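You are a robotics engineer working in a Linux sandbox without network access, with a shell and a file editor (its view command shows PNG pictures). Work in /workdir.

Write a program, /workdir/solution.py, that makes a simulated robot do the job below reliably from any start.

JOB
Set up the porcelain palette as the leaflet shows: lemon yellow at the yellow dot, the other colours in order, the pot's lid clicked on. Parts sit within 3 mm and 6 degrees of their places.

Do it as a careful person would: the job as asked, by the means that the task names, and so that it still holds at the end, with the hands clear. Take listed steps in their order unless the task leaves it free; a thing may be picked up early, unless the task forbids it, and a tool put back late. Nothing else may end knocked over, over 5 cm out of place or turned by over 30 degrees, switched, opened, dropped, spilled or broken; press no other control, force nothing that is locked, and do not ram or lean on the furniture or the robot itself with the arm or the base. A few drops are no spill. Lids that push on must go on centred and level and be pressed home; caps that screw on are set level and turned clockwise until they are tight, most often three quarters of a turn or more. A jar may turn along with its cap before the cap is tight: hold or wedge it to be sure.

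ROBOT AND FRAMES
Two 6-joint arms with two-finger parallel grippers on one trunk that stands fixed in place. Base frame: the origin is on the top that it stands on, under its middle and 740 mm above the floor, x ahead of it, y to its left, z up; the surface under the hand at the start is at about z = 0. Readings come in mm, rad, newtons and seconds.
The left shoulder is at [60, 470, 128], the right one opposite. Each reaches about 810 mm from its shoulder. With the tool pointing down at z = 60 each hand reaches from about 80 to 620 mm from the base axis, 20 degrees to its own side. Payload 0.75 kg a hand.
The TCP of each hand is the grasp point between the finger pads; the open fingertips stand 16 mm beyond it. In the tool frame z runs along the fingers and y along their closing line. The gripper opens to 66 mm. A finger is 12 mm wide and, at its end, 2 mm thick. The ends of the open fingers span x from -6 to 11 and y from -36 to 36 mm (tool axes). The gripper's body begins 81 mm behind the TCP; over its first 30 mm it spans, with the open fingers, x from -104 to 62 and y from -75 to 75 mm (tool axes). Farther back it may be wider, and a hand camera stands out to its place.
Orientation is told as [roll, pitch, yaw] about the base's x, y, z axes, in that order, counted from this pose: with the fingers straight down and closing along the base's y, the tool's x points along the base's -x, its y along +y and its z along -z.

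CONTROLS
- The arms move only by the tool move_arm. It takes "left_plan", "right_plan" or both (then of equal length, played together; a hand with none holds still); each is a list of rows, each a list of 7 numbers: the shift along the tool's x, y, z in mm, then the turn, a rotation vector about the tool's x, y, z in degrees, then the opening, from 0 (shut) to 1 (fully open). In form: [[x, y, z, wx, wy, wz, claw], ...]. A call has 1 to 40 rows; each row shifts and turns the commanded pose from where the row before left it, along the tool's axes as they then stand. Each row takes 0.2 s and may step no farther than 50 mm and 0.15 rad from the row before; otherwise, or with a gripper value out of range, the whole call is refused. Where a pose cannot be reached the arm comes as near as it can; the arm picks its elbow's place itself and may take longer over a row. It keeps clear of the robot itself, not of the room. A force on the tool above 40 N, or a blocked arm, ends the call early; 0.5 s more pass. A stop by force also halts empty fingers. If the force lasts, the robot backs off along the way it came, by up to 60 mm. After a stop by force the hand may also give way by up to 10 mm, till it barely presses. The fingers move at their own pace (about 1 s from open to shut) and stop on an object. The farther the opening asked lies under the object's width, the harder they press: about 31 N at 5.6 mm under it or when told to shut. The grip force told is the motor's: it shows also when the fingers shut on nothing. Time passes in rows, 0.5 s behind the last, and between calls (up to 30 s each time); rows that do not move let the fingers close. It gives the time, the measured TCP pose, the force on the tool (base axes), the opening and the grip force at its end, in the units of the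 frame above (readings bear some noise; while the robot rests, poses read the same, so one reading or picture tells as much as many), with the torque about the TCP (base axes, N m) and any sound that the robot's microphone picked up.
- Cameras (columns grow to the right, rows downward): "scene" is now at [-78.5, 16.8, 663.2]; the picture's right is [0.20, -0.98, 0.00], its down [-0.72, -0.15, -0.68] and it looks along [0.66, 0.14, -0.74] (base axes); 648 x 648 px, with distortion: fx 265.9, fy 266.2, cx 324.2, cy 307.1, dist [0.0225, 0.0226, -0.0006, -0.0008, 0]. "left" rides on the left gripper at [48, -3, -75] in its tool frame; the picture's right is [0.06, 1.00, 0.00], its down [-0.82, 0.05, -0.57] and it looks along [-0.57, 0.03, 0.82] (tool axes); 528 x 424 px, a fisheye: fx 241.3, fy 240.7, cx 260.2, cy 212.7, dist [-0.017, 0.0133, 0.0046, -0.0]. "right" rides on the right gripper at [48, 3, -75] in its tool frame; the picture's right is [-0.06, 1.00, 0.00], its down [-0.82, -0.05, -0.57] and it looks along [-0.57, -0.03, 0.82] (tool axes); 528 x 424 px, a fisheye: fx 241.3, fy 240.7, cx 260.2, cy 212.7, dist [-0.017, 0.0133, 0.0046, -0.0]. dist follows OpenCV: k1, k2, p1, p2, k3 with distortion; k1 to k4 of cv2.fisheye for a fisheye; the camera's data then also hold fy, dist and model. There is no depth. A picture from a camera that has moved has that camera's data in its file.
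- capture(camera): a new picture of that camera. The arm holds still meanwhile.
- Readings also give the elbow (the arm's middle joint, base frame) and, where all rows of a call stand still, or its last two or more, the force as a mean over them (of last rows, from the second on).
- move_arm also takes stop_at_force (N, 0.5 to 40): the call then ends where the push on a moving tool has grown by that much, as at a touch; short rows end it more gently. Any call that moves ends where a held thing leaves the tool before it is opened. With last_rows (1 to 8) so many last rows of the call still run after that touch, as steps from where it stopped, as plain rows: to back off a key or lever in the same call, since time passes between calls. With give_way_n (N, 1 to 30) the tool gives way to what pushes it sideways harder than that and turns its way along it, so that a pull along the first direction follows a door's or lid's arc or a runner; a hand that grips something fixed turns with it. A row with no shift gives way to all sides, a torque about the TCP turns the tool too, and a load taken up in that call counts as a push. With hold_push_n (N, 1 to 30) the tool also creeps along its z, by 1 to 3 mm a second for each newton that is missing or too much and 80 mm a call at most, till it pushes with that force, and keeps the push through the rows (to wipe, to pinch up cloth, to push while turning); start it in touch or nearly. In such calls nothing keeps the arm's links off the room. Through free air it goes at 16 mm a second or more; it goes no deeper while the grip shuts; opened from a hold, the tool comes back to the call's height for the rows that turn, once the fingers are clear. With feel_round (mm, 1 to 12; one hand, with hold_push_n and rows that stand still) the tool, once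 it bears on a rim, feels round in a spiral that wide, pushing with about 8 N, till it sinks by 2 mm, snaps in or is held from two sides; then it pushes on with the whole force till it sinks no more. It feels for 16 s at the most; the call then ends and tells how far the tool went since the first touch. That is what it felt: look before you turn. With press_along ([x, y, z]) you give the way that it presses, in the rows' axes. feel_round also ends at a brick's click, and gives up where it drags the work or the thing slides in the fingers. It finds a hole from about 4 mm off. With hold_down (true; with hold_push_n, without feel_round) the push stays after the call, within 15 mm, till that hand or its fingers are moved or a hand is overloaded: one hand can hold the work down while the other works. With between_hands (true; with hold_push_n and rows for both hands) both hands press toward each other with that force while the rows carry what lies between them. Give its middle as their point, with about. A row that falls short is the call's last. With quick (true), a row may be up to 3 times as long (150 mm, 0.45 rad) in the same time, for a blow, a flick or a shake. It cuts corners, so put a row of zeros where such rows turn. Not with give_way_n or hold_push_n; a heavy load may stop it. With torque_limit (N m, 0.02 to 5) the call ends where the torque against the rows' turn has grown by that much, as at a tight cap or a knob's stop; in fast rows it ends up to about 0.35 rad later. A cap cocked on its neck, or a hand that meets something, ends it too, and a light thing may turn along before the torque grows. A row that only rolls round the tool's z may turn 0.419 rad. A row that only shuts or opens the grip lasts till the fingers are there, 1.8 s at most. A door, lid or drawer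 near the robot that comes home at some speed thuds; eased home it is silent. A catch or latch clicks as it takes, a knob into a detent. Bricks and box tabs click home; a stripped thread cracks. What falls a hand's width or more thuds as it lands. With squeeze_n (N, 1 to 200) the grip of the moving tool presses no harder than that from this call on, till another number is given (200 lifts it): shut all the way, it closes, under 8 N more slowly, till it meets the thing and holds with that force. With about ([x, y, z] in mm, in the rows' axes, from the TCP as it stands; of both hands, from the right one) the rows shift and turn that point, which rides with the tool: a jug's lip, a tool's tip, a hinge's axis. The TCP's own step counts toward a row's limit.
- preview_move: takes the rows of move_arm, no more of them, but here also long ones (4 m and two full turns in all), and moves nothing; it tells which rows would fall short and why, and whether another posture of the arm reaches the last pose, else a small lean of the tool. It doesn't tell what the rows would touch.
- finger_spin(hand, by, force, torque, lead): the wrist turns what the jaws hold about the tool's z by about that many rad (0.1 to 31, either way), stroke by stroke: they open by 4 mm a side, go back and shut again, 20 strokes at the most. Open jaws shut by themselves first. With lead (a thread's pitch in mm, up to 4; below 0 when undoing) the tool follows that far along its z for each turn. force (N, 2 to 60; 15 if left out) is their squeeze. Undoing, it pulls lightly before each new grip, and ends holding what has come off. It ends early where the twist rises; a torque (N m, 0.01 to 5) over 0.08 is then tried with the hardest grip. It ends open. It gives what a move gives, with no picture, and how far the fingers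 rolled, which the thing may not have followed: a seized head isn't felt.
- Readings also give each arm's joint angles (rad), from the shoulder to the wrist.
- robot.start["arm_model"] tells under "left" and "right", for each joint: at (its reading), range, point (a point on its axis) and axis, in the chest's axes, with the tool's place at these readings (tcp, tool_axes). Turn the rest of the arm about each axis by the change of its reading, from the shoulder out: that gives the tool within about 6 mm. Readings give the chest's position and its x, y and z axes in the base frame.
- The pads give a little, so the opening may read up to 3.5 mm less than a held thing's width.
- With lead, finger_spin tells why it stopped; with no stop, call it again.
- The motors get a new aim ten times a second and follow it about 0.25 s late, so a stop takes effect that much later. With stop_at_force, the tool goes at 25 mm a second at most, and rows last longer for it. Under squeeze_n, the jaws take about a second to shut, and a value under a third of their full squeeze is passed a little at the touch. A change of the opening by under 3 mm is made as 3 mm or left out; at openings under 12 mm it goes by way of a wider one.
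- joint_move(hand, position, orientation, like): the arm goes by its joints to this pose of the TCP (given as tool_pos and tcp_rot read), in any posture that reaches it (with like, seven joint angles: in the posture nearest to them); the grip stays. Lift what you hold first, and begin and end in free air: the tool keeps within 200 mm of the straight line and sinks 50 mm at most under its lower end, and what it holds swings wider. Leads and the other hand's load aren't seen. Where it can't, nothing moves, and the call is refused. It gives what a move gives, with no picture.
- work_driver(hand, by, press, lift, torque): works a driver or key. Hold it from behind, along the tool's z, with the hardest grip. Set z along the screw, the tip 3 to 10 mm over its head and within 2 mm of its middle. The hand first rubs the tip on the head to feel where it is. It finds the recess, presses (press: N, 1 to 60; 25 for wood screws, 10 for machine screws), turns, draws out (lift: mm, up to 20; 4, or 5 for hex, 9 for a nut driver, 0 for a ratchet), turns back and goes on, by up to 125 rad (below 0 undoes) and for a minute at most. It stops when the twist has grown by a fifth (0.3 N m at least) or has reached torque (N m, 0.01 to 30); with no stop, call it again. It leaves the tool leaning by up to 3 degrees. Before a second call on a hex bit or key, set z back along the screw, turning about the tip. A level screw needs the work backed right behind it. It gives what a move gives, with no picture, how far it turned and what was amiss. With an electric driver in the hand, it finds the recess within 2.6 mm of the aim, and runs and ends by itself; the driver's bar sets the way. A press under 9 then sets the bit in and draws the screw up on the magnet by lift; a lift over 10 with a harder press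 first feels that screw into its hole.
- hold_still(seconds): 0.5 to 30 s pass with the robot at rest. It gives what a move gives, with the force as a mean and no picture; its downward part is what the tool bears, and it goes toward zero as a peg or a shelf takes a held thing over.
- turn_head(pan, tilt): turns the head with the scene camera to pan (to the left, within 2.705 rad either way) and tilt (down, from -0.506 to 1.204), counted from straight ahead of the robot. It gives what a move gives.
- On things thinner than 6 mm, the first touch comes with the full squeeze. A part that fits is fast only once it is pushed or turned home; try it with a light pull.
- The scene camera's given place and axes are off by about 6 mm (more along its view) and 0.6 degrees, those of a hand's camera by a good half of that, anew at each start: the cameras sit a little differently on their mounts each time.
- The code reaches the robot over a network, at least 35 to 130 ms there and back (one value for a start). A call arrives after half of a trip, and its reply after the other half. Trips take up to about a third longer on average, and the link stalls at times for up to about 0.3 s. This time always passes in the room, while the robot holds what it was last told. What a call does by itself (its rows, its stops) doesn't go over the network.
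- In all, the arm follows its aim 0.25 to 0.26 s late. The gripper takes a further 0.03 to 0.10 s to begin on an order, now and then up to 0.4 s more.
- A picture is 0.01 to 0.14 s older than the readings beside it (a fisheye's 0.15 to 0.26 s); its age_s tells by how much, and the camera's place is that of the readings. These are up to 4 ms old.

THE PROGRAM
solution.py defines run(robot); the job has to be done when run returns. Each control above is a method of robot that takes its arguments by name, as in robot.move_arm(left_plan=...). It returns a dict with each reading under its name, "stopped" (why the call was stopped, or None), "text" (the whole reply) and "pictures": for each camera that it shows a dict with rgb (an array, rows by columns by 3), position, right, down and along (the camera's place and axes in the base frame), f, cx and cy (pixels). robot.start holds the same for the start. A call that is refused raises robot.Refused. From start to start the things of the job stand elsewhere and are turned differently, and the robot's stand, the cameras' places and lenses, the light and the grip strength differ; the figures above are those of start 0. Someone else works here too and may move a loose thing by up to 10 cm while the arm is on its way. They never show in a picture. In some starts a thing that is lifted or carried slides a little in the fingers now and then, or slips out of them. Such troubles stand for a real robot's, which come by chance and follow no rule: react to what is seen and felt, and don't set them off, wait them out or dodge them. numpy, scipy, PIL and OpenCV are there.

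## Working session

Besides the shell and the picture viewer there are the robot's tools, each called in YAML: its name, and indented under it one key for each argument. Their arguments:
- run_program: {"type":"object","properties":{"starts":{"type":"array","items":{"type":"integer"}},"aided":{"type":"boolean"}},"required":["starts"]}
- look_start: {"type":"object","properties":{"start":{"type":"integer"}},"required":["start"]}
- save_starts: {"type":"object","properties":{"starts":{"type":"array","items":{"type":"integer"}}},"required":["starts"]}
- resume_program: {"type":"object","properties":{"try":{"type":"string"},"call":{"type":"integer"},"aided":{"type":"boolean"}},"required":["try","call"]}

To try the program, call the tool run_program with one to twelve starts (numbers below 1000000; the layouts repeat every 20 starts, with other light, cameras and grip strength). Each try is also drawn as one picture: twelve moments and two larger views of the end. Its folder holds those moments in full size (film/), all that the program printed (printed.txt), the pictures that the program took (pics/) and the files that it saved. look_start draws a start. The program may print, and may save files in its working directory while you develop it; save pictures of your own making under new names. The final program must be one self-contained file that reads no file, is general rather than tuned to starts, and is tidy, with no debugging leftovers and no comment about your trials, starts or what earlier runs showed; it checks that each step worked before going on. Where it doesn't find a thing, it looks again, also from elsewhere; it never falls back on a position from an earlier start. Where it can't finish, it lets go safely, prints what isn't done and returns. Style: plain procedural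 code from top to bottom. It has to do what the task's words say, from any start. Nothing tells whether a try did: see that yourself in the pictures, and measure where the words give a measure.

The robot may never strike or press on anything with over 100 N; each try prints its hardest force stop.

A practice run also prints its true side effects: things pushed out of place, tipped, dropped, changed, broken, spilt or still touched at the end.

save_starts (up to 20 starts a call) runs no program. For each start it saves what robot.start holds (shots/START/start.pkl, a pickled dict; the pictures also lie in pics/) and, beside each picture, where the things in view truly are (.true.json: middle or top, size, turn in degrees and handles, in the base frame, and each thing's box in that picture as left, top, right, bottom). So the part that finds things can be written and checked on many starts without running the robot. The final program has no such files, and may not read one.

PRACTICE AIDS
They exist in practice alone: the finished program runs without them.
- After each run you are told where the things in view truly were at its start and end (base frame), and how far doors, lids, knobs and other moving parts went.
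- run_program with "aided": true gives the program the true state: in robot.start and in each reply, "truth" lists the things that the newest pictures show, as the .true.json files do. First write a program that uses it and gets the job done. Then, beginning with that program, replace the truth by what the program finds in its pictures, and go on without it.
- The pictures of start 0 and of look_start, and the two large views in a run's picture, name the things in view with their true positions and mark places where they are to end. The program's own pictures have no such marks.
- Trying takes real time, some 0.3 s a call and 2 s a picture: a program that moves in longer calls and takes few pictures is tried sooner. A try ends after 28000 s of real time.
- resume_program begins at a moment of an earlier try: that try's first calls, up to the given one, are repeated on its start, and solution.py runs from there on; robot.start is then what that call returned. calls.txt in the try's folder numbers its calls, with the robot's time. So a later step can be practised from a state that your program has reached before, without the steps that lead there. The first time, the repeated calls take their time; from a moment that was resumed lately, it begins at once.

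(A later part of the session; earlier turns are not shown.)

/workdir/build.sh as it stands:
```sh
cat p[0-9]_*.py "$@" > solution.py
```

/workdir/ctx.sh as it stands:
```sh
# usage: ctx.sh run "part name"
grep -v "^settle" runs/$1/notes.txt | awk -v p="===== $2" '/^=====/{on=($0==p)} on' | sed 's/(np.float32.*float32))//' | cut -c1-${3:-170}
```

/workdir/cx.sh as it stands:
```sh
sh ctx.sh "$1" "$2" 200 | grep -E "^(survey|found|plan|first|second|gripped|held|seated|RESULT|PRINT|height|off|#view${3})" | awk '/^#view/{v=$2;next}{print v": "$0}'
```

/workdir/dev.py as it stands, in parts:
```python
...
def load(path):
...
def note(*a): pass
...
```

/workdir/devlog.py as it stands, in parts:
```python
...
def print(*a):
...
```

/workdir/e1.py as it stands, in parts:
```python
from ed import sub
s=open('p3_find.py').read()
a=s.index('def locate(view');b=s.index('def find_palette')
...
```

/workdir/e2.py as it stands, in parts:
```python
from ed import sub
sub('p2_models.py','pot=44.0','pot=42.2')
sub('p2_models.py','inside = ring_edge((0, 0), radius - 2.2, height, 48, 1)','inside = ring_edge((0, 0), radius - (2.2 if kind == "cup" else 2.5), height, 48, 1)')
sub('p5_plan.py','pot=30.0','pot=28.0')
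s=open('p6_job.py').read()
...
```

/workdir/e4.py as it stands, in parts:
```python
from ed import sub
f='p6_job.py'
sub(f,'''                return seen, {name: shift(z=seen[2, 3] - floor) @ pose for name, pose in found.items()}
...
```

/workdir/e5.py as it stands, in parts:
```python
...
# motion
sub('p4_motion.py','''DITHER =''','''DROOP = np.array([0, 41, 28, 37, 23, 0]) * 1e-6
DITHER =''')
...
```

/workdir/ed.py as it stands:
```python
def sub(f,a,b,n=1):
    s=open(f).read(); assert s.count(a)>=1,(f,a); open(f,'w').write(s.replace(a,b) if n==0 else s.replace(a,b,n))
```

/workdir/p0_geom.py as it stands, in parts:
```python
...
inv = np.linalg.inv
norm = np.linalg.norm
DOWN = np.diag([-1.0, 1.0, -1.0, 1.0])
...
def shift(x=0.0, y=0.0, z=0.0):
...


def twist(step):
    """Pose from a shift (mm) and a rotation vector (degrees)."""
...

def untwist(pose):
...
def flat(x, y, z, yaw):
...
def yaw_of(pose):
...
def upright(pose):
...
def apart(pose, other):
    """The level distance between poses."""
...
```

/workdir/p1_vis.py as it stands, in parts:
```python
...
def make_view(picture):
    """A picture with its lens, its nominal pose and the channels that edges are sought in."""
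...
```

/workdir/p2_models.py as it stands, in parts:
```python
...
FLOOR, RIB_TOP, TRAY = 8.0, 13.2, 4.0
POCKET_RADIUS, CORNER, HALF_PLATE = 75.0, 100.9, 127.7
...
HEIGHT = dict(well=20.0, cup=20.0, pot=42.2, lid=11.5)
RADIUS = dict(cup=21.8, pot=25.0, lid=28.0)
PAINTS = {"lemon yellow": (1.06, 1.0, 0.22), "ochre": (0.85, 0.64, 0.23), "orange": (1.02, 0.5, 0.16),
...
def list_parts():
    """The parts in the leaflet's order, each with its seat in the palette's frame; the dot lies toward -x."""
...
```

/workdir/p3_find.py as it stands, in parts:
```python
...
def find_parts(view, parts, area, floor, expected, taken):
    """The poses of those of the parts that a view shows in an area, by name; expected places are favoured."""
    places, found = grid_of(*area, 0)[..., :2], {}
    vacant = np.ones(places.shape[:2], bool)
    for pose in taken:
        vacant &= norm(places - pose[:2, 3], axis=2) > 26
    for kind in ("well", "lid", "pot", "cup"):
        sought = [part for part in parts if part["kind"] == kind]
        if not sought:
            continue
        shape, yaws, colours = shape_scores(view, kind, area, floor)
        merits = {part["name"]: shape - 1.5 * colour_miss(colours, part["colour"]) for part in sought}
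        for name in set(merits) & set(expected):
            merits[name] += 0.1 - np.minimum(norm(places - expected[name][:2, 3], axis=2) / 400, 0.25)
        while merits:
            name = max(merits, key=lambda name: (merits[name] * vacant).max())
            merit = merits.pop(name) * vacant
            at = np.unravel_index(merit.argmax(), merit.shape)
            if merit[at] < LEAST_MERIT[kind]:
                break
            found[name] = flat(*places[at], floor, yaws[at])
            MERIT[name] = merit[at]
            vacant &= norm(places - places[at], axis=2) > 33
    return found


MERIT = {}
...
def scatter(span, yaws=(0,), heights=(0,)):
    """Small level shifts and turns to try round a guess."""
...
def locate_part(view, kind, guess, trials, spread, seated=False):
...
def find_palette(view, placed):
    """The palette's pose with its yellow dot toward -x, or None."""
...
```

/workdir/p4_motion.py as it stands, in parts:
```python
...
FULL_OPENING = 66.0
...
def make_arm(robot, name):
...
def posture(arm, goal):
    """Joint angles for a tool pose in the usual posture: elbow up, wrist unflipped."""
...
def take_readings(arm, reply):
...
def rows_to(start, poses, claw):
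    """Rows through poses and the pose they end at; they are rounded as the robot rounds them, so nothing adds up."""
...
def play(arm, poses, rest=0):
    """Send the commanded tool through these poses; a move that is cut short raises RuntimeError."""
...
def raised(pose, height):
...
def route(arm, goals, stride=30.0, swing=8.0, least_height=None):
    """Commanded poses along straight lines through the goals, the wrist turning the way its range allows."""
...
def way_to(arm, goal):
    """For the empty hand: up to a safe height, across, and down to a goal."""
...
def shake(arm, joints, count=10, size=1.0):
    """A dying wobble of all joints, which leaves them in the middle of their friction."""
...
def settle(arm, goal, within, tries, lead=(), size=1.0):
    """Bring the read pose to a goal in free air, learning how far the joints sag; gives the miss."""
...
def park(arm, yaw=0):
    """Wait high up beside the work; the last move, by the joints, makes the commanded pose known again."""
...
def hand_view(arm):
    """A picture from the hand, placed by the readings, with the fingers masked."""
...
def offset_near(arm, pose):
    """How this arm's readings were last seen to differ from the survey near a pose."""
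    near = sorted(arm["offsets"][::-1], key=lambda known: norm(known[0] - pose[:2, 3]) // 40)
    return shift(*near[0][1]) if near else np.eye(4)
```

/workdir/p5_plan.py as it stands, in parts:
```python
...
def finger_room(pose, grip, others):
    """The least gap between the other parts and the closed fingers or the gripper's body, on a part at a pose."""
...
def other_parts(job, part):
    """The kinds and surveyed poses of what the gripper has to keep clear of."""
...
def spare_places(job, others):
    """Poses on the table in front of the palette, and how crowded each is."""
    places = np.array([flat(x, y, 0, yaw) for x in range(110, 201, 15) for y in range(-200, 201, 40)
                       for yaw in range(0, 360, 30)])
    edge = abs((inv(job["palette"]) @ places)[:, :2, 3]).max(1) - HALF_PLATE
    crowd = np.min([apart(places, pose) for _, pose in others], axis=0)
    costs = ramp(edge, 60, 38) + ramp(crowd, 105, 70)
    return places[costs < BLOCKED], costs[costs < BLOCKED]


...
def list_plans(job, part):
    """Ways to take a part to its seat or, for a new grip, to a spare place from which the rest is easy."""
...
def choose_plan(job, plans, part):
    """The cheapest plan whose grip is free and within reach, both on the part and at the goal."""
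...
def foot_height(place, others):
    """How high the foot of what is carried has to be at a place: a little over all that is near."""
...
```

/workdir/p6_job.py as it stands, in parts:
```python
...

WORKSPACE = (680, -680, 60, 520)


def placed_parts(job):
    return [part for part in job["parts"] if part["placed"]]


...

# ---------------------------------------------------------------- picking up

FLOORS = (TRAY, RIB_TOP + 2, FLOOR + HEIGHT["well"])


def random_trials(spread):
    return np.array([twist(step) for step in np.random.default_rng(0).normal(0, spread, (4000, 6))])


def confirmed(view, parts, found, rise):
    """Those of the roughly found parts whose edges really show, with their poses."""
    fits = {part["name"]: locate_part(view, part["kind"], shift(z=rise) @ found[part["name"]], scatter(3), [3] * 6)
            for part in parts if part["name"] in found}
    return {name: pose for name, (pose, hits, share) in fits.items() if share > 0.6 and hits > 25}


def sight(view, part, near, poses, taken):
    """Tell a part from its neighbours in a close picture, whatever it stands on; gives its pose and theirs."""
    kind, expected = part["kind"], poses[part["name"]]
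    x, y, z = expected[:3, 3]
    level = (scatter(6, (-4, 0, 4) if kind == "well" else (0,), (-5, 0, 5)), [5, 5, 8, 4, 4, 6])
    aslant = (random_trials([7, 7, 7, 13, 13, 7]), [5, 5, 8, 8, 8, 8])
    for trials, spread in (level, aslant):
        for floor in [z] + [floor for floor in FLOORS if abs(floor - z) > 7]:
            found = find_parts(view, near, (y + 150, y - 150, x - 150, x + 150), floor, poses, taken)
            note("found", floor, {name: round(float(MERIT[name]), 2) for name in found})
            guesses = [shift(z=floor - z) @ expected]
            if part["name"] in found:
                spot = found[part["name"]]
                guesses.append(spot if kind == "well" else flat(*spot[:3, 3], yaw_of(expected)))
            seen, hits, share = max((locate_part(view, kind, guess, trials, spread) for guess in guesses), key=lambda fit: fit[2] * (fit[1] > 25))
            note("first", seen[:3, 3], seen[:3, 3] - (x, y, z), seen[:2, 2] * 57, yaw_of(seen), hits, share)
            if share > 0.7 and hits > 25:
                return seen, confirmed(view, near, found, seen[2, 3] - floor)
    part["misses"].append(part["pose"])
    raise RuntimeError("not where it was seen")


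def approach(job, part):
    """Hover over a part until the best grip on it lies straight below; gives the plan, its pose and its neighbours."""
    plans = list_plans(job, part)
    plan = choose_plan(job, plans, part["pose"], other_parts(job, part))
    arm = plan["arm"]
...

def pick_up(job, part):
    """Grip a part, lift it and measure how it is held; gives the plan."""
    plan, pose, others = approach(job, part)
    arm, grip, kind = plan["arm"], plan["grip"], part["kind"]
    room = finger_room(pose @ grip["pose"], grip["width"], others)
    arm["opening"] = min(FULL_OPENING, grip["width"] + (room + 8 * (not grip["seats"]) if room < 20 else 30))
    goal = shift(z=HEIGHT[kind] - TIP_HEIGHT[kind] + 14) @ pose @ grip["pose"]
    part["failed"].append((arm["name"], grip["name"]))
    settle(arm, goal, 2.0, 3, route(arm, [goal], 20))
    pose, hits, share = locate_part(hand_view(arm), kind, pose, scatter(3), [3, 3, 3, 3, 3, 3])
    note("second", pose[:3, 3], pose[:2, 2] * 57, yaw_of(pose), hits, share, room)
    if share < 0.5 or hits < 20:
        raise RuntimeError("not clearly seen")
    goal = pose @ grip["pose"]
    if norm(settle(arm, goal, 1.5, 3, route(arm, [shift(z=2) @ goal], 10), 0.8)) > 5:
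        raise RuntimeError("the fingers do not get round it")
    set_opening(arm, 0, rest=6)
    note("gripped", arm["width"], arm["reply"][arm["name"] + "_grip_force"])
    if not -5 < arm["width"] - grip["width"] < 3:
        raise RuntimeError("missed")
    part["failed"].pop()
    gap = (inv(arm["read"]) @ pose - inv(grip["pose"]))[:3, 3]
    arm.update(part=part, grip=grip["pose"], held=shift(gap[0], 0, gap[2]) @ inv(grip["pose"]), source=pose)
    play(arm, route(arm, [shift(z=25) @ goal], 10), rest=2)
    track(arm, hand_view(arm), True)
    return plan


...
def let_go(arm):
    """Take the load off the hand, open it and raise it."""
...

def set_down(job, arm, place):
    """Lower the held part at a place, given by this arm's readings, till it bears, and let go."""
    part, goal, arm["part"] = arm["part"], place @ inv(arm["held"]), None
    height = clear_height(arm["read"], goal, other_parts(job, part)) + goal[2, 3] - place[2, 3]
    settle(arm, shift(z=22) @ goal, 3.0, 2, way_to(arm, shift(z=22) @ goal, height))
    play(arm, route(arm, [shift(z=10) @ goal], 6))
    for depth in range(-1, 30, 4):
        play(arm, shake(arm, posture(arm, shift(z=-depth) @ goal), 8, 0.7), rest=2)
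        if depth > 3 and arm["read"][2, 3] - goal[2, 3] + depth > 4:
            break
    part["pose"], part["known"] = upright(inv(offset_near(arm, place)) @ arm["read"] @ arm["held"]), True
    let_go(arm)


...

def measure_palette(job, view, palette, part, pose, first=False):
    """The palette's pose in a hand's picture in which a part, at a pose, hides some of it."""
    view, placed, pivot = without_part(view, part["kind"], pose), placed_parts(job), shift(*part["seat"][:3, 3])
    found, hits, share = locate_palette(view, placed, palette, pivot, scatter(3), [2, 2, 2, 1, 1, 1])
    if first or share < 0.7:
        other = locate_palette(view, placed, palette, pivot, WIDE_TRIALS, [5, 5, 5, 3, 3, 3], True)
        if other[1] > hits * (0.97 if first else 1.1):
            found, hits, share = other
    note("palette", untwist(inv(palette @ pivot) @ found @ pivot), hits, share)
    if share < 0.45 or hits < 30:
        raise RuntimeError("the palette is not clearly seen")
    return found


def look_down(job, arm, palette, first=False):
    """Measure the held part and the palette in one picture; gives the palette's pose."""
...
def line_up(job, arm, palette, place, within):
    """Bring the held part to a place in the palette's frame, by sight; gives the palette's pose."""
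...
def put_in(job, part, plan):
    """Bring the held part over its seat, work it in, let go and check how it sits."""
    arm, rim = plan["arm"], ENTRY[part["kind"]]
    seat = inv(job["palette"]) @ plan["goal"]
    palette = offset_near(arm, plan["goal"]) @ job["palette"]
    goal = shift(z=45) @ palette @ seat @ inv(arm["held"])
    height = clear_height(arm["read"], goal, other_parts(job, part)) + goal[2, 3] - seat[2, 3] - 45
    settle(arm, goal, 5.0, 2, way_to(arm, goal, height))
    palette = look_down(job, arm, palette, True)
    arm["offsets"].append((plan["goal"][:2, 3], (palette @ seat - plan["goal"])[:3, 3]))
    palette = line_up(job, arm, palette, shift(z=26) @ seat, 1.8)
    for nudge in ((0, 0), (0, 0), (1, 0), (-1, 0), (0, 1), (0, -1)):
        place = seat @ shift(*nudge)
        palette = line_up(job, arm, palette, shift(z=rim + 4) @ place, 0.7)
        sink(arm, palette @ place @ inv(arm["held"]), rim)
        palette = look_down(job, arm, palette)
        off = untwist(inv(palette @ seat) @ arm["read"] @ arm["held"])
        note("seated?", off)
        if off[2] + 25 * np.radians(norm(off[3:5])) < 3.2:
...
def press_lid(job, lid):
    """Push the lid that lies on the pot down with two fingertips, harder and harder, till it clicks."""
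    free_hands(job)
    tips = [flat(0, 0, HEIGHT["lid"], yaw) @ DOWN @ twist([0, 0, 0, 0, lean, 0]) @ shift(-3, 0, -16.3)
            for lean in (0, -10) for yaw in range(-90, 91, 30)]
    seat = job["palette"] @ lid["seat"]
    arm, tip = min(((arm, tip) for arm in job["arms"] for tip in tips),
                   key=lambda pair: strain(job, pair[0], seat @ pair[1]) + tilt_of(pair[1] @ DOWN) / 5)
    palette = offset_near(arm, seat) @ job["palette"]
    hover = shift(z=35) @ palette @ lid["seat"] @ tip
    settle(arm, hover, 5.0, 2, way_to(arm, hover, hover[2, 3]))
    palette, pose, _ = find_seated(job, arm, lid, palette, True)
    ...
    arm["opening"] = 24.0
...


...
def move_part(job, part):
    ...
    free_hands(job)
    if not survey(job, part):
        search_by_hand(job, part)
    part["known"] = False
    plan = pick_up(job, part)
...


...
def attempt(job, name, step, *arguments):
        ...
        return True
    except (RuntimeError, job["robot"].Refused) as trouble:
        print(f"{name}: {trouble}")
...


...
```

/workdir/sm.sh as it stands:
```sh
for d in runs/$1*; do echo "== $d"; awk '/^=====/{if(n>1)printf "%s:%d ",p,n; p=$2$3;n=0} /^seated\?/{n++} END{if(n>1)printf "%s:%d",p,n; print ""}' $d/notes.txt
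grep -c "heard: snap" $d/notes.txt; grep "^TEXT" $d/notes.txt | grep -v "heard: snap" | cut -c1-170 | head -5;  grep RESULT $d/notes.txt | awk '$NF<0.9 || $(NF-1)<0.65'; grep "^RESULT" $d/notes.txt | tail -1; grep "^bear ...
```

```bash
cd /workdir && cat > e6.py <<'E'
from ed import sub
sub('p2_models.py','RADIUS = dict(cup=21.8','RADIUS = dict(well=35.0, cup=21.8')
sub('p5_plan.py','''    crowd = np.min([apart(places, pose) for _, pose in others], axis=0)
''','''    crowd = np.min([apart(places, pose) for _, pose in others] + [np.full(len(places), np.inf)], axis=0)
''')
s=open('p6_job.py').read()
def between(a,b,new):
    global s
    i=s.index(a);j=s.index(b,i);s=s[:i]+new+s[j:]
between('def placed_parts','# ---------------------------------------------------------------- picking up','''FLOORS = (TRAY, RIB_TOP + 2, FLOOR + HEIGHT["well"])
LOOKOUTS = [shift(x, side * y, 170) @ DOWN for side in (-1, 1)
            for x, y in ((380, 450), (380, 250), (380, 60), (220, 60), (220, 200))]


def placed_parts(job):
    return [part for part in job["parts"] if part["placed"]]


def loose_parts(job):
    return [part for part in job["parts"] if not part["placed"]]


def ruled_out(job, part):
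    """The places where a part is not to be sought: filled seats, and where it was lately sought in vain."""
    return [job["palette"] @ other["seat"] for other in placed_parts(job)] + part["misses"][-2:]


def share_out_cups(job, found):
    """The cups are all alike: give each free corner the nearest."""
    cups = [part for part in loose_parts(job) if part["kind"] == "cup"]
    if cups and all(cup["name"] in found and not cup["known"] for cup in cups):
        poses = np.array([cup["pose"] for cup in cups])
        gaps = [apart(job["palette"] @ cup["seat"], poses) ** 2 for cup in cups]
        for cup, nearest in zip(cups, linear_sum_assignment(gaps)[1]):
            cup["pose"] = poses[nearest]


def survey(job, wanted):
    """Find the palette and the parts that are still to be placed, with the head; gives the poses found, by name."""
    robot, loose, found = job["robot"], loose_parts(job), {}
    for head in (None, (0.5, 0.9), (-0.5, 0.9), (0.0, 0.95)):
        if head:
            robot.turn_head(pan=head[0], tilt=head[1])
            robot.hold_still(seconds=0.5)
        view = make_view(robot.capture(camera="scene")["pictures"]["scene"])
        palette = find_palette(view, placed_parts(job))
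        if palette is None:
            continue
        job["palette"] = palette
        job["leaflet"] = max(job["leaflet"], palette[0, 3] + HALF_PLATE * abs(palette[0, :2]).sum() + 5)
        expected = {part["name"]: part["pose"] for part in loose if part["pose"] is not None}
        found = find_parts(view, loose, WORKSPACE, TRAY, expected, ruled_out(job, wanted))
        for part in loose:
            if part["name"] in found and not part["known"]:
                part["pose"] = found[part["name"]]
        share_out_cups(job, found)
        note("survey", palette[:2, 3], yaw_of(palette), len(found), len(loose), round(MERIT.get(wanted["name"], 0), 2))
        if wanted["known"] or wanted["name"] in found:
            break
    if job["palette"] is None:
        raise RuntimeError("the palette is not found")
    return found


def random_trials(spread):
    return np.array([twist(step) for step in np.random.default_rng(0).normal(0, spread, (4000, 6))])


def confirmed(view, parts, found, rise):
    """Those of the roughly found parts whose edges really show, with their poses."""
    fits = {part["name"]: locate_part(view, part["kind"], shift(z=rise) @ found[part["name"]], scatter(3), [3] * 6)
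            for part in parts if part["name"] in found}
    return {name: pose for name, (pose, hits, share) in fits.items() if share > 0.6 and hits > 25}


def sight(view, part, near, poses, taken):
    """Tell a part from its neighbours in a close picture, whatever it stands on; gives the poses seen, by name."""
    kind, expected = part["kind"], poses[part["name"]]
    x, y, z = expected[:3, 3]
    level = (scatter(6, (-4, 0, 4) if kind == "well" else (0,), (-5, 0, 5)), [5, 5, 8, 4, 4, 6])
    aslant = (random_trials([7, 7, 7, 13, 13, 7]), [5, 5, 8, 8, 8, 8])
    for trials, spread in (level, aslant):
        for floor in [z] + [floor for floor in FLOORS if abs(floor - z) > 7]:
            found = find_parts(view, near, (y + 150, y - 150, x - 150, x + 150), floor, poses, taken)
            note("found", floor, {name: round(float(MERIT[name]), 2) for name in found})
            guesses = [shift(z=floor - z) @ expected]
            if part["name"] in found:
                spot = found[part["name"]]
                guesses.append(spot if kind == "well" else flat(*spot[:3, 3], yaw_of(expected)))
            fits = [locate_part(view, kind, guess, trials, spread) for guess in guesses]
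            seen, hits, share = max(fits, key=lambda fit: fit[2] * (fit[1] > 25))
            note("first", seen[:3, 3], seen[:3, 3] - (x, y, z), seen[:2, 2] * 57, yaw_of(seen), hits, share)
            if share > 0.7 and hits > 25 and all(apart(seen, pose) > 22 for pose in taken):
                return {**confirmed(view, near, found, seen[2, 3] - floor), part["name"]: seen}
    return {}


def search_by_hand(job, part, claimed):
    """Look for a part with the hands' cameras, first where it last was; claimed are the other parts' places."""
    last = job["palette"] if part["pose"] is None else part["pose"]
    for lookout in sorted(LOOKOUTS, key=lambda pose: apart(pose, last @ shift(30))):
        arm, other = sorted(job["arms"], key=lambda arm: norm(arm["point"][1] - lookout[:3, 3]))
        park(other)
        play(arm, way_to(arm, lookout), rest=2)
        offset = offset_near(arm, lookout)
        middle = offset @ last if apart(lookout, last) < 130 else shift(lookout[0, 3] - 20, lookout[1, 3], TRAY)
        taken = [offset @ pose for pose in ruled_out(job, part) + claimed]
        seen = sight(hand_view(arm), part, [part], {part["name"]: middle}, taken)
        if seen:
            part["pose"] = inv(offset) @ seen[part["name"]]
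            return
    part["misses"] = []
    raise RuntimeError("not found")


''')
between('FLOORS = (TRAY, RIB_TOP + 2, FLOOR + HEIGHT["well"])\n\n\ndef random_trials','def pick_up','''def look_at(job, arm, part):
    """Measure a part and its neighbours from above it and enter them in the survey; gives its pose as read."""
    offset = offset_near(arm, part["pose"])
    near = [other for other in loose_parts(job) if other["pose"] is not None and apart(other["pose"], part["pose"]) < 190]
    found = sight(hand_view(arm), part, near, {other["name"]: offset @ other["pose"] for other in near},
                  [offset @ job["palette"] @ other["seat"] for other in placed_parts(job)])
    if not found:
        part["misses"].append(part["pose"])
        raise RuntimeError("not where it was seen")
    seen = found[part["name"]]
    gap = (seen - part["pose"])[:3, 3]
    if norm(gap) < 35 and abs(gap[2]) < 8:
        arm["offsets"].append((part["pose"], gap))
    for other in near:
        if other["name"] in found:
            other["pose"] = inv(offset_near(arm, part["pose"])) @ found[other["name"]]
    return seen


def approach(job, part):
    """Hover over a part until the best grip on it lies straight below; gives the plan and the part's pose as read."""
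    plans = list_plans(job, part)
    plan = choose_plan(job, plans, part)
    for loyalty in (1, 4, 8, 8):
        arm, plan["cost"] = plan["arm"], plan["cost"] - loyalty
        for other in job["arms"]:
            if other is not arm:
                park(other)
        expected = offset_near(arm, part["pose"]) @ part["pose"]
        play(arm, way_to(arm, shift(z=65) @ expected @ plan["grip"]["pose"]), rest=2)
        seen = look_at(job, arm, part)
        before, plan = plan, choose_plan(job, plans, part)
        if plan["arm"] is arm and plan["grip"] is before["grip"] and apart(seen, expected) < 25:
            return plan, seen
    raise RuntimeError("no steady view")


''')
open('p6_job.py','w').write(s)
sub('p6_job.py','WORKSPACE = (680, -680, 60, 520)\n\n\nFLOORS','WORKSPACE = (680, -680, 60, 520)\nFLOORS')
sub('p6_job.py','plan, pose, others = approach(job, part)','plan, pose = approach(job, part)')
sub('p6_job.py','room = finger_room(pose @ grip["pose"], grip["width"], others)','room = finger_room(part["pose"], grip, other_parts(job, part))')
sub('p6_job.py','''        raise RuntimeError("missed")''','''        part["misses"].append(part["pose"])
        raise RuntimeError("missed")''')
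s=open('p6_job.py').read()
between('def set_down','def measure_palette','''def carry_to(job, arm, place, height):
    """Carry the held part, low over everything on its way, till it hangs at some height over a place."""
    others, goal = other_parts(job, arm["part"]), place @ inv(arm["held"])
    level = offset_near(arm, place)[2, 3] + goal[2, 3] - place[2, 3]

    def least_height(tool):
        return level + foot_height(tool, others)

    ends = [raised(pose, least_height(pose)) for pose in (arm["read"], shift(z=height) @ goal)]
    settle(arm, ends[1], 5.0, 2, route(arm, ends, 25, least_height=least_height))


def set_down(job, arm, place):
    """Lower the held part at a place, given by this arm's readings, till it bears, and let go."""
    part, goal = arm["part"], place @ inv(arm["held"])
    carry_to(job, arm, place, 15)
    play(arm, route(arm, [shift(z=10) @ goal], 6))
    for depth in range(-1, 30, 4):
        play(arm, shake(arm, posture(arm, shift(z=-depth) @ goal), 8, 0.7), rest=2)
        if depth > 3 and arm["read"][2, 3] - goal[2, 3] + depth > 4:
            break
    pose = upright(inv(offset_near(arm, place)) @ arm["read"] @ arm["held"])
    let_go(arm)
    part["pose"], part["known"] = pose, True


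def free_hands(job):
    """Put back whatever is still held, and park both arms."""
    for arm in job["arms"]:
        if not arm["parked"]:
            play(arm, [], rest=3)
            source = arm.pop("source", None)
            if arm["part"] and arm["width"] > 25 and source is not None:
                set_down(job, arm, source)
            elif arm["opening"] < FULL_OPENING:
                let_go(arm)
            park(arm)


''')
between('''    palette = offset_near(arm, plan["goal"]) @ job["palette"]
    goal = shift(z=45)''','''    palette = line_up(job, arm, palette, shift(z=26)''','''    palette = offset_near(arm, plan["goal"]) @ job["palette"]
    carry_to(job, arm, palette @ seat, 28)
    palette = look_down(job, arm, palette, True)
    arm["offsets"].append((plan["goal"], (palette @ seat - plan["goal"])[:3, 3]))
''')
open('p6_job.py','w').write(s)
sub('p6_job.py','way_to(arm, hover, hover[2, 3])','way_to(arm, hover)')
sub('p6_job.py','''    if not survey(job, part):
        search_by_hand(job, part)
''','''    found = survey(job, part)
    if not part["known"] and part["name"] not in found:
        search_by_hand(job, part, list(found.values()))
''')
sub('p4_motion.py','norm(known[0] - pose[:2, 3]) // 40','apart(known[0], pose) // 40')
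E
python e6.py && sed -n 1,30p p6_job.py && cat t13.py
```

```text
# ---------------------------------------------------------------- looking round

WORKSPACE = (680, -680, 60, 520)
FLOORS = (TRAY, RIB_TOP + 2, FLOOR + HEIGHT["well"])
LOOKOUTS = [shift(x, side * y, 170) @ DOWN for side in (-1, 1)
            for x, y in ((380, 450), (380, 250), (380, 60), (220, 60), (220, 200))]


def placed_parts(job):
    return [part for part in job["parts"] if part["placed"]]


def loose_parts(job):
    return [part for part in job["parts"] if not part["placed"]]


def ruled_out(job, part):
    """The places where a part is not to be sought: filled seats, and where it was lately sought in vain."""
    return [job["palette"] @ other["seat"] for other in placed_parts(job)] + part["misses"][-2:]


def share_out_cups(job, found):
    """The cups are all alike: give each free corner the nearest."""
    cups = [part for part in loose_parts(job) if part["kind"] == "cup"]
    if cups and all(cup["name"] in found and not cup["known"] for cup in cups):
        poses = np.array([cup["pose"] for cup in cups])
        gaps = [apart(job["palette"] @ cup["seat"], poses) ** 2 for cup in cups]
        for cup, nearest in zip(cups, linear_sum_assignment(gaps)[1]):
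            cup["pose"] = poses[nearest]

import dev
from dev import *
dev.note=lambda *a:print(*a[1:4],round(a[4][1]),end=' ')
class R:
    def preview_move(s,**k): return {'text':''}
for s in map(int,sys.argv[1:]):
    r=R(); r.start=pickle.load(open(f'shots/{s}/start.pkl','rb'))
    job=dict(robot=r,arms=[make_arm(r,n) for n in('right','left')],parts=list_parts(),leaflet=495.)
    v=make_view(r.start['pictures']['scene']);job['palette']=find_palette(v,[]);F=find_parts(v,job['parts'],WORKSPACE,4,{},[])
    print('\n',s,job['palette'][:2,3]);t=time.time()
    for p in job['parts']:p['pose']=F.get(p['name'])
    for p in job['parts']:
        if p['pose'] is None: continue
        print('|',p['name'][:6],end=' ')
        choose_plan(job,list_plans(job,p),p['pose'],other_parts(job,p),10);p['placed']=True
    print(round(time.time()-t,1))
```

```bash
cd /workdir && cat > e7.py <<'E'
from ed import sub
sub('p6_job.py','''    for other in near:
        if other["name"] in found:
            other["pose"] = inv(offset_near(arm, part["pose"])) @ found[other["name"]]
''','''    offset = offset_near(arm, part["pose"])
    for other in near:
        if other["name"] in found:
            other["pose"] = inv(offset) @ found[other["name"]]
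''')
sub('p6_job.py','''            if share > 0.7 and hits > 25 and all(apart(seen, pose) > 22 for pose in taken):''',
'''            if share > 0.7 and hits > 25 and all(apart(seen, pose) > 22 or seen[2, 3] > pose[2, 3] + 13 for pose in taken):''')
sub('p6_job.py','FLOOR + HEIGHT["well"])','FLOOR + HEIGHT["well"], FLOOR + HEIGHT["pot"] - 3)')
sub('p3_find.py','''        vacant &= norm(places - pose[:2, 3], axis=2) > 26
''','''        vacant &= (norm(places - pose[:2, 3], axis=2) > 26) | (floor > pose[2, 3] + 15)
''')
sub('p6_job.py','''    level = offset_near(arm, place)[2, 3] + goal[2, 3] - place[2, 3]

    def least_height(tool):
        return level + foot_height(tool, others)
''','''
    def least_height(tool):
        return foot_height(tool, others) + (offset_near(arm, tool) + goal - place)[2, 3]
''')
sub('p6_job.py','except (RuntimeError, job["robot"].Refused)','except (RuntimeError, ValueError, cv2.error, job["robot"].Refused)')
E
python e7.py; cat > t13.py <<'E'
import dev
from dev import *
class R:
    def preview_move(s,**k): return {'text':''}
rng=np.random.default_rng(1)
last=[None]
def nt(*a): last[0]=a
dev.note=nt
for s in map(int,sys.argv[1:]):
    r=R(); r.start=pickle.load(open(f'shots/{s}/start.pkl','rb'))
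    job=dict(robot=r,arms=[make_arm(r,n) for n in('right','left')],parts=list_parts(),leaflet=0.)
    v=make_view(r.start['pictures']['scene']);P=job['palette']=find_palette(v,[])
    if P is None: print(s,'no palette');continue
    F=find_parts(v,job['parts'],WORKSPACE,4,{},[])
    job['leaflet']=P[0,3]+HALF_PLATE*abs(P[0,:2]).sum()+5
    print(s,P[:2,3],len(F),end=' ');t=time.time()
    for p in job['parts']:p['pose']=F.get(p['name'])
    share_out_cups(job,F)
    for p in job['parts']:
        if p['pose'] is None: p['placed']=True;continue
        out=[]
        for k in range(4):
            try: plan=choose_plan(job,list_plans(job,p),p)
            except RuntimeError: out.append('NONE');break
            out.append(f"{plan['arm']['name'][0]}{last[0][2]:.1f}"+('' if plan['final'] else f"@{plan['goal'][0,3]:.0f},{plan['goal'][1,3]:.0f}"))
            if plan['final']:break
            p['pose']=plan['goal']@twist(rng.normal(0,[6,6,1,2,2,3]))
        if len(out)>1 or last[0][2]>3 or 'NONE' in out: print('|',p['name'][:6],'>'.join(out),end=' ')
        p['placed']=True
    print('t',round(time.time()-t,1),flush=True)
E
python t13.py $(seq 0 9) > o1.txt & python t13.py $(seq 10 19) > o2.txt; wait; cat o1.txt o2.txt
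```

```text
0 [328.52  68.23] 18 | ochre r4.0@140,0>l1.0 | orange l4.8@110,160>l1.0 | scarle r4.0@140,0>l1.0 | violet l5.4 | ultram r5.3@140,0>l1.8 | turquo l3.1 | sap gr l5.7@140,-80>r1.6 t 9.6
1 [ 332.03 -117.41] 18 | orange l4.0 | rose r3.0 | turquo l4.1@155,40>r1.6 | sap gr l4.1@155,40>r1.1 | slate  l4.0@140,0>r1.0 | pot l3.2@140,0>r0.2 t 10.2
2 [357.47  -9.2 ] 18 | orange l3.1 | scarle r4.3@170,0>l1.3 | violet r6.3@170,0>l3.3 | turquo l4.2@170,40>r1.2 | sap gr l4.0@170,40>r1.0 t 10.4
3 [333.68  78.44] 18 | ochre r4.0@140,0>l1.0 | orange l4.7@110,160>l1.0 | scarle r4.0@140,0>l1.0 | violet r5.0@155,0>l1.8 | ultram r4.9@155,0>l1.7 | sap gr l6.0@155,0>r1.9 t 9.2
4 [ 332.03 -126.2 ] 18 | orange l4.0@140,0>r1.0 | turquo l4.4@170,80>r1.3 | sap gr l4.4@170,80>r1.6 | slate  l4.0@140,0>r1.0 | pot l3.4@140,40>r0.1 t 9.6
5 [348.96 -18.54] 18 | scarle r4.4@155,0>l1.4 | violet r4.8 | turquo l4.1@155,0>r1.0 | sap gr l4.1@155,0>r1.0 t 9.7
6 [354.44  82.2 ] 18 | ochre r4.0@170,0>l1.0 | orange l4.6@140,120>l1.0 | scarle r4.0@140,0>l1.0 | violet r4.8@170,0>l1.8 | ultram r4.9@170,0>l1.9 | turquo l3.0 | sap gr l6.1@170,-40>r2.4 | lamp b r3.0 t 10.2
7 [349.07  84.73] 18 | ochre r4.0@140,0>l1.0 | orange l4.5@140,160>l1.0 | scarle r4.0@140,0>l1.0 | violet r4.9@155,0>l1.8 | ultram r5.0@155,0>l1.9 | sap gr l6.0@155,0>r2.1 | lamp b r3.0 t 9.9
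8 [351.13  68.9 ] 18 | ochre r4.0@140,0>l1.0 | orange l4.5@125,200>l1.0 | scarle r4.0@140,0>l1.0 | violet r5.1@155,0>l2.0 | ultram r5.4@155,0>l2.3 | turquo l3.8 | sap gr l5.8@155,0>r1.9 t 10.4
9 [338.6   63.63] 18 | ochre r4.0@140,0>l1.0 | scarle r4.0@140,0>l1.0 | violet r5.3@155,0>l2.0 | ultram r5.4 | turquo l3.7 | sap gr l4.6 t 9.5
10 [337.91  94.22] 18 | ochre r4.0@140,0>l1.0 | scarle r4.0@140,0>l1.0 | violet l5.1 | ultram r5.0@155,0>l1.5 | lamp b r3.2 t 9.8
11 [326.91  32.34] 18 | ochre r3.5 | orange l4.8@110,160>l1.0 | scarle r4.1@140,40>l1.0 | violet r5.6@140,40>l2.3 | turquo l4.9@140,80>r1.9 | sap gr l4.4@140,80>r1.2 t 9.3
12 [337.47 -25.17] 18 | ochre r3.7 | scarle r4.4@140,0>l1.4 | violet r3.9 | turquo l4.2@155,40>r1.0 | sap gr l4.2@155,40>r1.0 t 9.2
13 [334.78  -0.14] 18 | scarle r4.0@140,0>l1.0 | violet r6.0@140,-80>l2.8 | turquo l4.4@155,40>r1.1 | sap gr l4.4@155,40>r1.1 t 9.3
14 [338.79  76.98] 18 | ochre r4.0@140,0>l1.0 | orange l4.5@110,160>l1.0 | scarle r4.0@140,0>l1.0 | violet r5.0@155,0>l1.9 | ultram r4.9@155,0>l1.8 | sap gr l5.5@155,0>r1.9 t 9.4
15 [347.99  74.77] 18 | ochre r4.0@170,-40>l1.0 | orange l4.8@110,160>l1.0 | scarle r4.0@140,0>l1.0 | violet r4.9@155,0>l1.9 | ultram r5.1@155,0>l2.0 | turquo l3.1 | sap gr l5.9@170,-40>r2.0 t 10.0
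16 [303.25  85.91] 18 | ochre r4.4@125,0>l1.0 | orange l4.5@110,160>l1.0 | scarle r4.4@125,0>l1.0 | violet l5.5 | ultram r4.7@125,0>l1.3 | sap gr l3.2 t 7.8
17 [ 299.87 -141.99] 18 | orange l4.4@140,40>r1.2 | turquo l4.0@200,40>r1.0 | sap gr l4.0@200,40>r1.0 | burnt  r3.4 | slate  l4.0@170,40>r1.0 | pot l3.4@140,40>r0.2 t 8.7
18 [329.93  79.16] 18 | ochre r4.0@140,0>l1.0 | orange l3.9 | scarle r4.0@140,0>l1.0 | violet l5.4 | ultram r4.8@140,0>l1.7 | sap gr l5.7@110,120>l2.1 t 9.3
19 [339.08  45.78] 18 | ochre r3.7 | orange l3.6 | scarle r4.0@140,0>l1.0 | violet r5.4@140,0>l2.4 | ultram r4.0 | turquo l4.7 | sap gr l4.4@155,40>r1.2 t 10.5
```

```bash
cd /workdir && cat > devdrop.py <<'E'

_rng=[None];_dropped=set();_settle=settle;_carry_to=carry_to
def _drop(arm,goal,within,tries,lead=(),size=1.0):
    global settle
    settle=_settle
    part=arm['part'];poses=list(lead)+list(lead)[-1:]*3
    steps=[arm['aim']]
    for pose in poses:
        last, step = steps[-1], untwist(inv(steps[-1]) @ pose)
        count = int(max(1, np.ceil(max(norm(step[:3]) / 45, norm(step[3:]) / 8))))
        steps += [last @ twist(step * k / count) for k in range(1, count + 1)]
    r=int(_rng[0].integers(1,len(steps)-3))
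    rows,arm['aim']=rows_to(steps[0],steps[1:r+3],0.0)
    for row in rows[r:]: row[6]=1.0
    for first in range(0,len(rows),40): take_readings(arm,arm['robot'].move_arm(**{arm['name']+'_plan':rows[first:first+40]}))
    note('DROP',part['name'],r,len(steps),part['pose'][:2,3],(arm['read']@arm['held'])[2,3])
    arm['part']=None;arm['opening']=FULL_OPENING
    raise RuntimeError('dropped on purpose')
def carry_to(job,arm,place,height):
    global settle
    if _rng[0] is None: _rng[0]=np.random.default_rng(int(abs(job['palette'][0,3]*1000)))
    if arm['part']['name'] not in _dropped and (height>20 or _rng[0].random()<.5):
        _dropped.add(arm['part']['name']);settle=_drop
    return _carry_to(job,arm,place,height)
E
sh build.sh devlog.py
```

```text
(no output)
```

run_program:
  starts: [16,17]

```text
start 16: the program ran to its end; ended at 1635 s after 828 calls; force stops 0; side effects: none; picture: runs/030_start16/film.png
truly, at the start (base frame, mm): porcelain palette middle [300.0, 88.0, 7.0], turned -84.0 degrees; lemon yellow paint well middle [323.0, 396.0, 14.0], turned -92.0 degrees; ochre paint well middle [241.0, -309.0, 14.0], turned -92.0 degrees; orange paint well middle [231.0, 474.0, 14.0], turned -82.0 degrees; scarlet paint well middle [329.0, -312.0, 14.0], turned 83.0 degrees; rose paint well middle [239.0, 310.0, 14.0], turned -87.0 degrees; violet paint well middle [246.0, -146.0, 14.0], turned -87.0 degrees; ultramarine paint well middle [334.0, -148.0, 14.0], turned 83.0 degrees; turquoise paint well middle [326.0, 314.0, 14.0], turned 93.0 degrees; sap green paint well middle [235.0, 392.0, 14.0], turned 98.0 degrees; burnt sienna paint well middle [244.0, -228.0, 14.0], turned 83.0 degrees; slate grey paint well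 middle [319.0, 478.0, 14.0], turned 93.0 degrees; lamp black paint well middle [332.0, -230.0, 14.0], turned -87.0 degrees; small mixing cup middle [407.0, 482.0, 14.0], turned -87.0 degrees; small mixing cup middle [414.0, 318.0, 14.0], turned -87.0 degrees; small mixing cup middle [422.0, -151.0, 14.0], turned -92.0 degrees
truly, at the end (base frame, mm): porcelain palette middle [300.0, 88.0, 7.0], turned -85.0 degrees; lemon yellow paint well middle [224.0, 80.0, 18.0], turned 95.0 degrees; ochre paint well middle [231.0, 120.0, 18.0], turned 65.0 degrees; orange paint well middle [256.0, 148.0, 18.0], turned 36.0 degrees; scarlet paint well middle [292.0, 163.0, 18.0], turned 5.0 degrees; rose paint well middle [330.0, 157.0, 18.0], turned -25.0 degrees; violet paint well middle [361.0, 131.0, 18.0], turned -54.0 degrees; ultramarine paint well middle [374.0, 95.0, 18.0], turned -85.0 degrees; turquoise paint well middle [368.0, 57.0, 18.0], turned -115.0 degrees; sap green paint well middle [344.0, 26.0, 18.0], turned -144.0 degrees; burnt sienna paint well middle [306.0, 12.0, 18.0], turned -175.0 degrees; slate grey paint well middle [269.0, 19.0, 18.0], turned 155.0 degrees; lamp black paint well middle [238.0, 43.0, 18.0], turned 125.0 degrees; small mixing cup middle [390.0, 198.0, 18.0], turned -79.0 degrees; small mixing cup middle [189.0, 178.0, 18.0], turned -79.0 degrees; small mixing cup middle [409.0, -4.0, 18.0], turned -28.0 degrees
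The palette is set up.

start 17: the program ran to its end; ended at 3098 s after 1349 calls; force stops 0; side effects: none; picture: runs/030_start17/film.png
truly, at the start (base frame, mm): porcelain palette middle [306.0, -130.0, 7.0], turned -85.0 degrees; lemon yellow paint well middle [306.0, 196.0, 14.0], turned -94.0 degrees; ochre paint well middle [254.0, -515.0, 14.0], turned -89.0 degrees; orange paint well middle [217.0, 277.0, 14.0], turned -84.0 degrees; scarlet paint well middle [342.0, -514.0, 14.0], turned 86.0 degrees; rose paint well middle [219.0, 113.0, 14.0], turned -89.0 degrees; violet paint well middle [251.0, -351.0, 14.0], turned -84.0 degrees; ultramarine paint well middle [339.0, -350.0, 14.0], turned 86.0 degrees; turquoise paint well middle [307.0, 115.0, 14.0], turned 91.0 degrees; sap green paint well middle [218.0, 195.0, 14.0], turned 96.0 degrees; burnt sienna paint well middle [252.0, -433.0, 14.0], turned 86.0 degrees; slate grey paint well middle [305.0, 278.0, 14.0], turned 91.0 degrees; lamp black paint well middle [340.0, -432.0, 14.0], turned -84.0 degrees; small mixing cup middle [393.0, 280.0, 14.0], turned -89.0 degrees; small mixing cup middle [395.0, 116.0, 14.0], turned -89.0 degrees; small mixing cup middle [427.0, -348.0, 14.0], turned -89.0 degrees
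truly, at the end (base frame, mm): porcelain palette middle [305.0, -131.0, 7.0], turned -85.0 degrees; lemon yellow paint well middle [230.0, -139.0, 18.0], turned 95.0 degrees; ochre paint well middle [237.0, -100.0, 18.0], turned 64.0 degrees; orange paint well middle [262.0, -69.0, 18.0], turned 35.0 degrees; scarlet paint well middle [299.0, -56.0, 18.0], turned 5.0 degrees; rose paint well middle [336.0, -63.0, 18.0], turned -25.0 degrees; violet paint well middle [367.0, -87.0, 18.0], turned -54.0 degrees; ultramarine paint well middle [380.0, -124.0, 18.0], turned -85.0 degrees; turquoise paint well middle [373.0, -163.0, 18.0], turned -115.0 degrees; sap green paint well middle [349.0, -192.0, 18.0], turned -145.0 degrees; burnt sienna paint well middle [313.0, -206.0, 18.0], turned -175.0 degrees; slate grey paint well middle [274.0, -199.0, 18.0], turned 156.0 degrees; lamp black paint well middle [244.0, -175.0, 18.0], turned 125.0 degrees; small mixing cup middle [397.0, -21.0, 18.0], turned -150.0 degrees; small mixing cup middle [196.0, -39.0, 18.0], turned -178.0 degrees; small mixing cup middle [416.0, -222.0, 18.0], turned -81.0 degrees
orange: has slid too far in the fingers
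orange: has slid too far in the fingers
orange: has slid too far in the fingers
orange: does not go in
orange: does not go in
turquoise: missed
sap green: missed
slate grey: has slid too far in the fingers
slate grey: not clearly seen
The palette is set up.
```

```bash
cd /workdir; sh sm.sh 030; sh cx.sh 030_start17 orange "|palette|off" | cut -c1-150 | head -120
```

```text
== runs/030_start16

1
RESULT lid [ 0.5 -0.7 -0.9  0.9  1.   0. ] 47 0.90 0.98
bear 11 0.00 [-0.7  1.1 -0.6] [2.07, -2.59, 10.69]
== runs/030_start17
orange:15 slategrey:6 cup4:2 
1
RESULT lemon yellow [ 0.1  0.4 -0.4 -0.   0.2 -0.4] 71 0.63 1.04
RESULT lid [-0.5 -0.4 -0.7  0.2 -1.   0. ] 31 0.60 0.97
RESULT lid [-1.  -0.2 -0.6  0.   0.  -0. ] 49 0.94 1.04
bear 22 0.00 [-0.7 -1.2 -2.6] [4.46, 5.76, 17.14]
24: survey [ 299.9 -142. ] 4.46 16 16 1.24
24: plan left 4.39 False (0, 0) [140.  40.] 0.00
25: found 7.93 {'orange': 0.87, 'slate grey': 0.87, 'sap green': 0.72, 'rose': 0.54}
25: first [226.6 279.5   4.6] [ 0.2  7.  -3.3] [-1.9 -1.6] -87.38 99 0.88
25: plan left 3.39 False (0, 0) [140.  40.] 0.00
26: second [223.3 276.9   5.6] [-3.3 -2.8] -87.50 103 0.92 30.00
26: gripped 49.00 32.80
27: held [ 1.4 -0.1  0.9  0.1  0.2  0.2] [27, 79] 0.94 49.00
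28: survey [ 300. -142.] 4.46 16 16 1.11
28: plan right 1.10 True (0, 10) [257.5 -80.1] 34.46
29: found 7.29 {'orange': 0.94, 'rose': 0.79}
29: first [152.2  52.5   3.3] [ 3.9  6.2 -4. ] [-3.  -0.9] 4.47 87 0.78
29: plan right 0.07 True (0, 10) [257.5 -80.1] 34.46
30: second [151.   53.9   3.8] [-8.3 -2.6] 4.23 87 0.70 30.00
30: gripped 49.20 33.10
31: held [-1.2 -0.5  3.5  2.3 -3.2 -0.6] [16, 48, 54, 66] 0.69 49.20 SLID [  1.7  -0.    2.6   0.6 -12.2  -0.6]
31: PRINT orange: has slid too far in the fingers
32: survey [ 300. -142.] 4.45 16 16 1.17
32: plan right 1.20 True (0, 10) [257.6 -80.1] 34.45
33: found 3.31 {'rose': 0.99, 'orange': 0.93}
33: first [151.7  54.9   0.4] [ 0.5 -0.4 -3. ] [-1.9 -1.1] 3.42 94 0.84
33: plan right 0.09 True (0, 10) [257.6 -80.1] 34.45
34: second [150.3  55.8   3.6] [-7.7 -2.8] 3.19 84 0.68 30.00
34: gripped 49.20 32.60
35: held [-1.1 -0.3  3.1  2.2 -3.1 -0. ] [15, 48, 51, 72] 0.74 49.20 SLID [  1.9  -0.2   1.9   0.5 -12.3  -0.2]
35: PRINT orange: has slid too far in the fingers
36: survey [ 300. -142.] 4.46 16 16 1.11
36: plan right 1.29 True (0, 10) [257.6 -80.1] 34.46
37: found 4.26 {'rose': 1.08, 'orange': 1.0}
37: first [151.8  56.3   0.3] [ 0.5 -2.  -3.9] [-1.6 -0.7] 2.05 98 0.88
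37: plan right 0.13 True (0, 10) [257.6 -80.1] 34.46
38: second [150.3  57.2   4. ] [-6.8 -3.3] 2.08 84 0.68 30.00
38: gripped 49.20 32.70
39: held [-0.9 -0.5  2.8  2.  -2.9  0.3] [13, 42, 49, 70] 0.72 49.20 SLID [  2.2  -0.2   1.6   0.5 -12.5   0.3]
39: PRINT orange: has slid too far in the fingers
40: survey [ 300. -142.] 4.46 16 16 1.14
40: plan right 1.29 True (0, 10) [257.5 -80.1] 34.46
41: found 4.04 {'orange': 0.96, 'rose': 0.94}
41: first [151.   59.7   0.3] [ 0.9  0.  -3.8] [-3.3 -1.3] 0.91 94 0.84
41: plan right 0.11 True (0, 10) [257.5 -80.1] 34.46
42: second [149.6  60.6   3.8] [-8.8 -3.3] 0.67 91 0.73 30.00
42: gripped 49.20 33.70
43: held [-0.9 -0.4  3.4  2.4 -3.4  0.2] [17, 56] 0.66 49.20
44: held [ 0.3  0.8 -0.2  0.4 -1.4  0.1] [46, 50] 0.54 49.20
44: palette [-1.2 -0.3 -1.6 -1.6 -2.7  1.2] 436 0.86
45: held [ 0.5  0.7 -0.4  0.6 -1.6  0.4] [51, 52] 0.60 49.20
45: palette [ 0.1  0.6  0.8  0.2 -0.1  0.1] 453 0.90
45: off [-1.3 -0.7  0.4 -0.1  0.2  0.1]
46: held [ 0.6  0.5 -0.7  0.9 -1.7  0.2] [53, 60] 0.62 49.20
46: palette [-1.3  0.6 -0.1  0.   0.1  0.1] 357 0.84
46: off [ 0.7 -1.5 -2.3  0.1  0.1 -0.3]
47: held [ 0.5  0.5 -0.5  0.6 -1.6  0.1] [52, 52] 0.61 49.20
47: palette [ 0.2  0.1  0.2 -0.1 -0.   0. ] 373 0.86
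47: off [ 0.2 -0.4 -0.8 -0.1  0.   0.2]
47: height 6.78
47: height 6.68
47: height 6.58
47: height 6.48
47: height 6.28
47: height 6.18
47: height 6.18
47: height 6.38
48: held [ 0.7  0.6 -0.5  1.2 -1.8  0.1] [52, 65] 0.61 49.20
48: palette [-0.1 -0.   0.1  0.  -0.   0. ] 360 0.84
48: seated? [-0.8 -1.4  6.3 -0.   0.  -0.3]
49: held [ 0.5  0.7 -0.3  0.9 -1.4 -0.1] [52, 64] 0.61 49.20
49: palette [-0.  -0.1 -0.3  0.  -0.  -0. ] 377 0.85
49: off [-0.1 -0.4 -0.3 -0.2  0.2  0.1]
49: height 5.72
49: height 6.32
49: height 6.52
49: height 6.42
49: height 6.42
49: height 6.32
49: height 6.32
49: height 6.22
50: held [ 0.8  0.5 -0.5  0.8 -1.7 -0. ] [47, 63] 0.55 49.20
50: palette [-0.3 -0.   0.2  0.   0.   0. ] 350 0.83
50: seated? [ 2.8 -0.9  6.   0.   0.1 -0.2]
51: held [ 0.6  0.7 -0.3  1.1 -1.5 -0.1] [52, 63] 0.61 49.20
51: palette [ 0.3 -0.1  0.1 -0.  -0.  -0.1] 370 0.85
51: off [-0.3  0.1  0.4  0.  -0.   0.1]
51: height 5.88
51: height 5.78
51: height 5.68
51: height 5.88
51: height 5.78
51: height 5.78
51: height 5.58
51: height 5.58
52: held [ 0.9  0.4 -0.4  0.6 -1.8 -0.1] [43, 66] 0.79 49.20 SLID [ 0.9  0.4 -0.4  0.6 -1.8 -0.1]
52: palette [-0.2  0.1 -0.2  0.  -0.   0.1] 346 0.82
52: seated? [ 3.1 -0.7  5.3  0.8 -1.9 -0.4]
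53: held [ 0.4  0.5 -0.2  0.9 -1.3  0. ] [67, 65] 0.80 49.20
53: palette [ 0.1 -0.1  0.3 -0.1 -0.   0. ] 392 0.86
53: off [ 0.3  0.6 -0.3  0.  -0.   0.1]
53: height 4.48
53: height 4.28
53: height 4.58
53: height 4.98
53: height 4.98
53: height 4.98
53: height 4.88
53: height 4.88
54: held [ 0.5  0.1 -0.1  0.1 -1.4 -0. ] [60, 64] 0.71 49.20
54: palette [-0.3  0.2  0.   0.   0.  -0. ] 363 0.85
54: seated? [ 2.2 -0.5  4.8  0.1 -0.2 -0.2]
55: held [ 0.5  0.2 -0.1  0.1 -1.3 -0.1] [65, 66] 0.77 49.20
55: palette [ 0.4  0.  -0.   0.  -0.  -0. ] 406 0.88
55: off [ 0.1  1.6  1.4  0.1 -0.1 -0. ]
56: held [ 0.5  0.3 -0.1  0.3 -1.3 -0. ] [63, 64] 0.75 49.20
56: palette [ 0.  -0.1  0.   0.   0.  -0.1] 386 0.84
56: off [ 1.1  0.9  1.   0.1 -0.2  0. ]
57: held [ 0.5  0.2 -0.   0.2 -1.2 -0.1] [61, 64] 0.73 49.20
57: palette [-0.   0.2 -0.   0.   0.   0. ] 389 0.85
57: off [ 0.5  0.1  0.4 -0.  -0.1  0. ]
57: height 4.31
57: height 4.31
57: height 4.41
57: height 4.61
```

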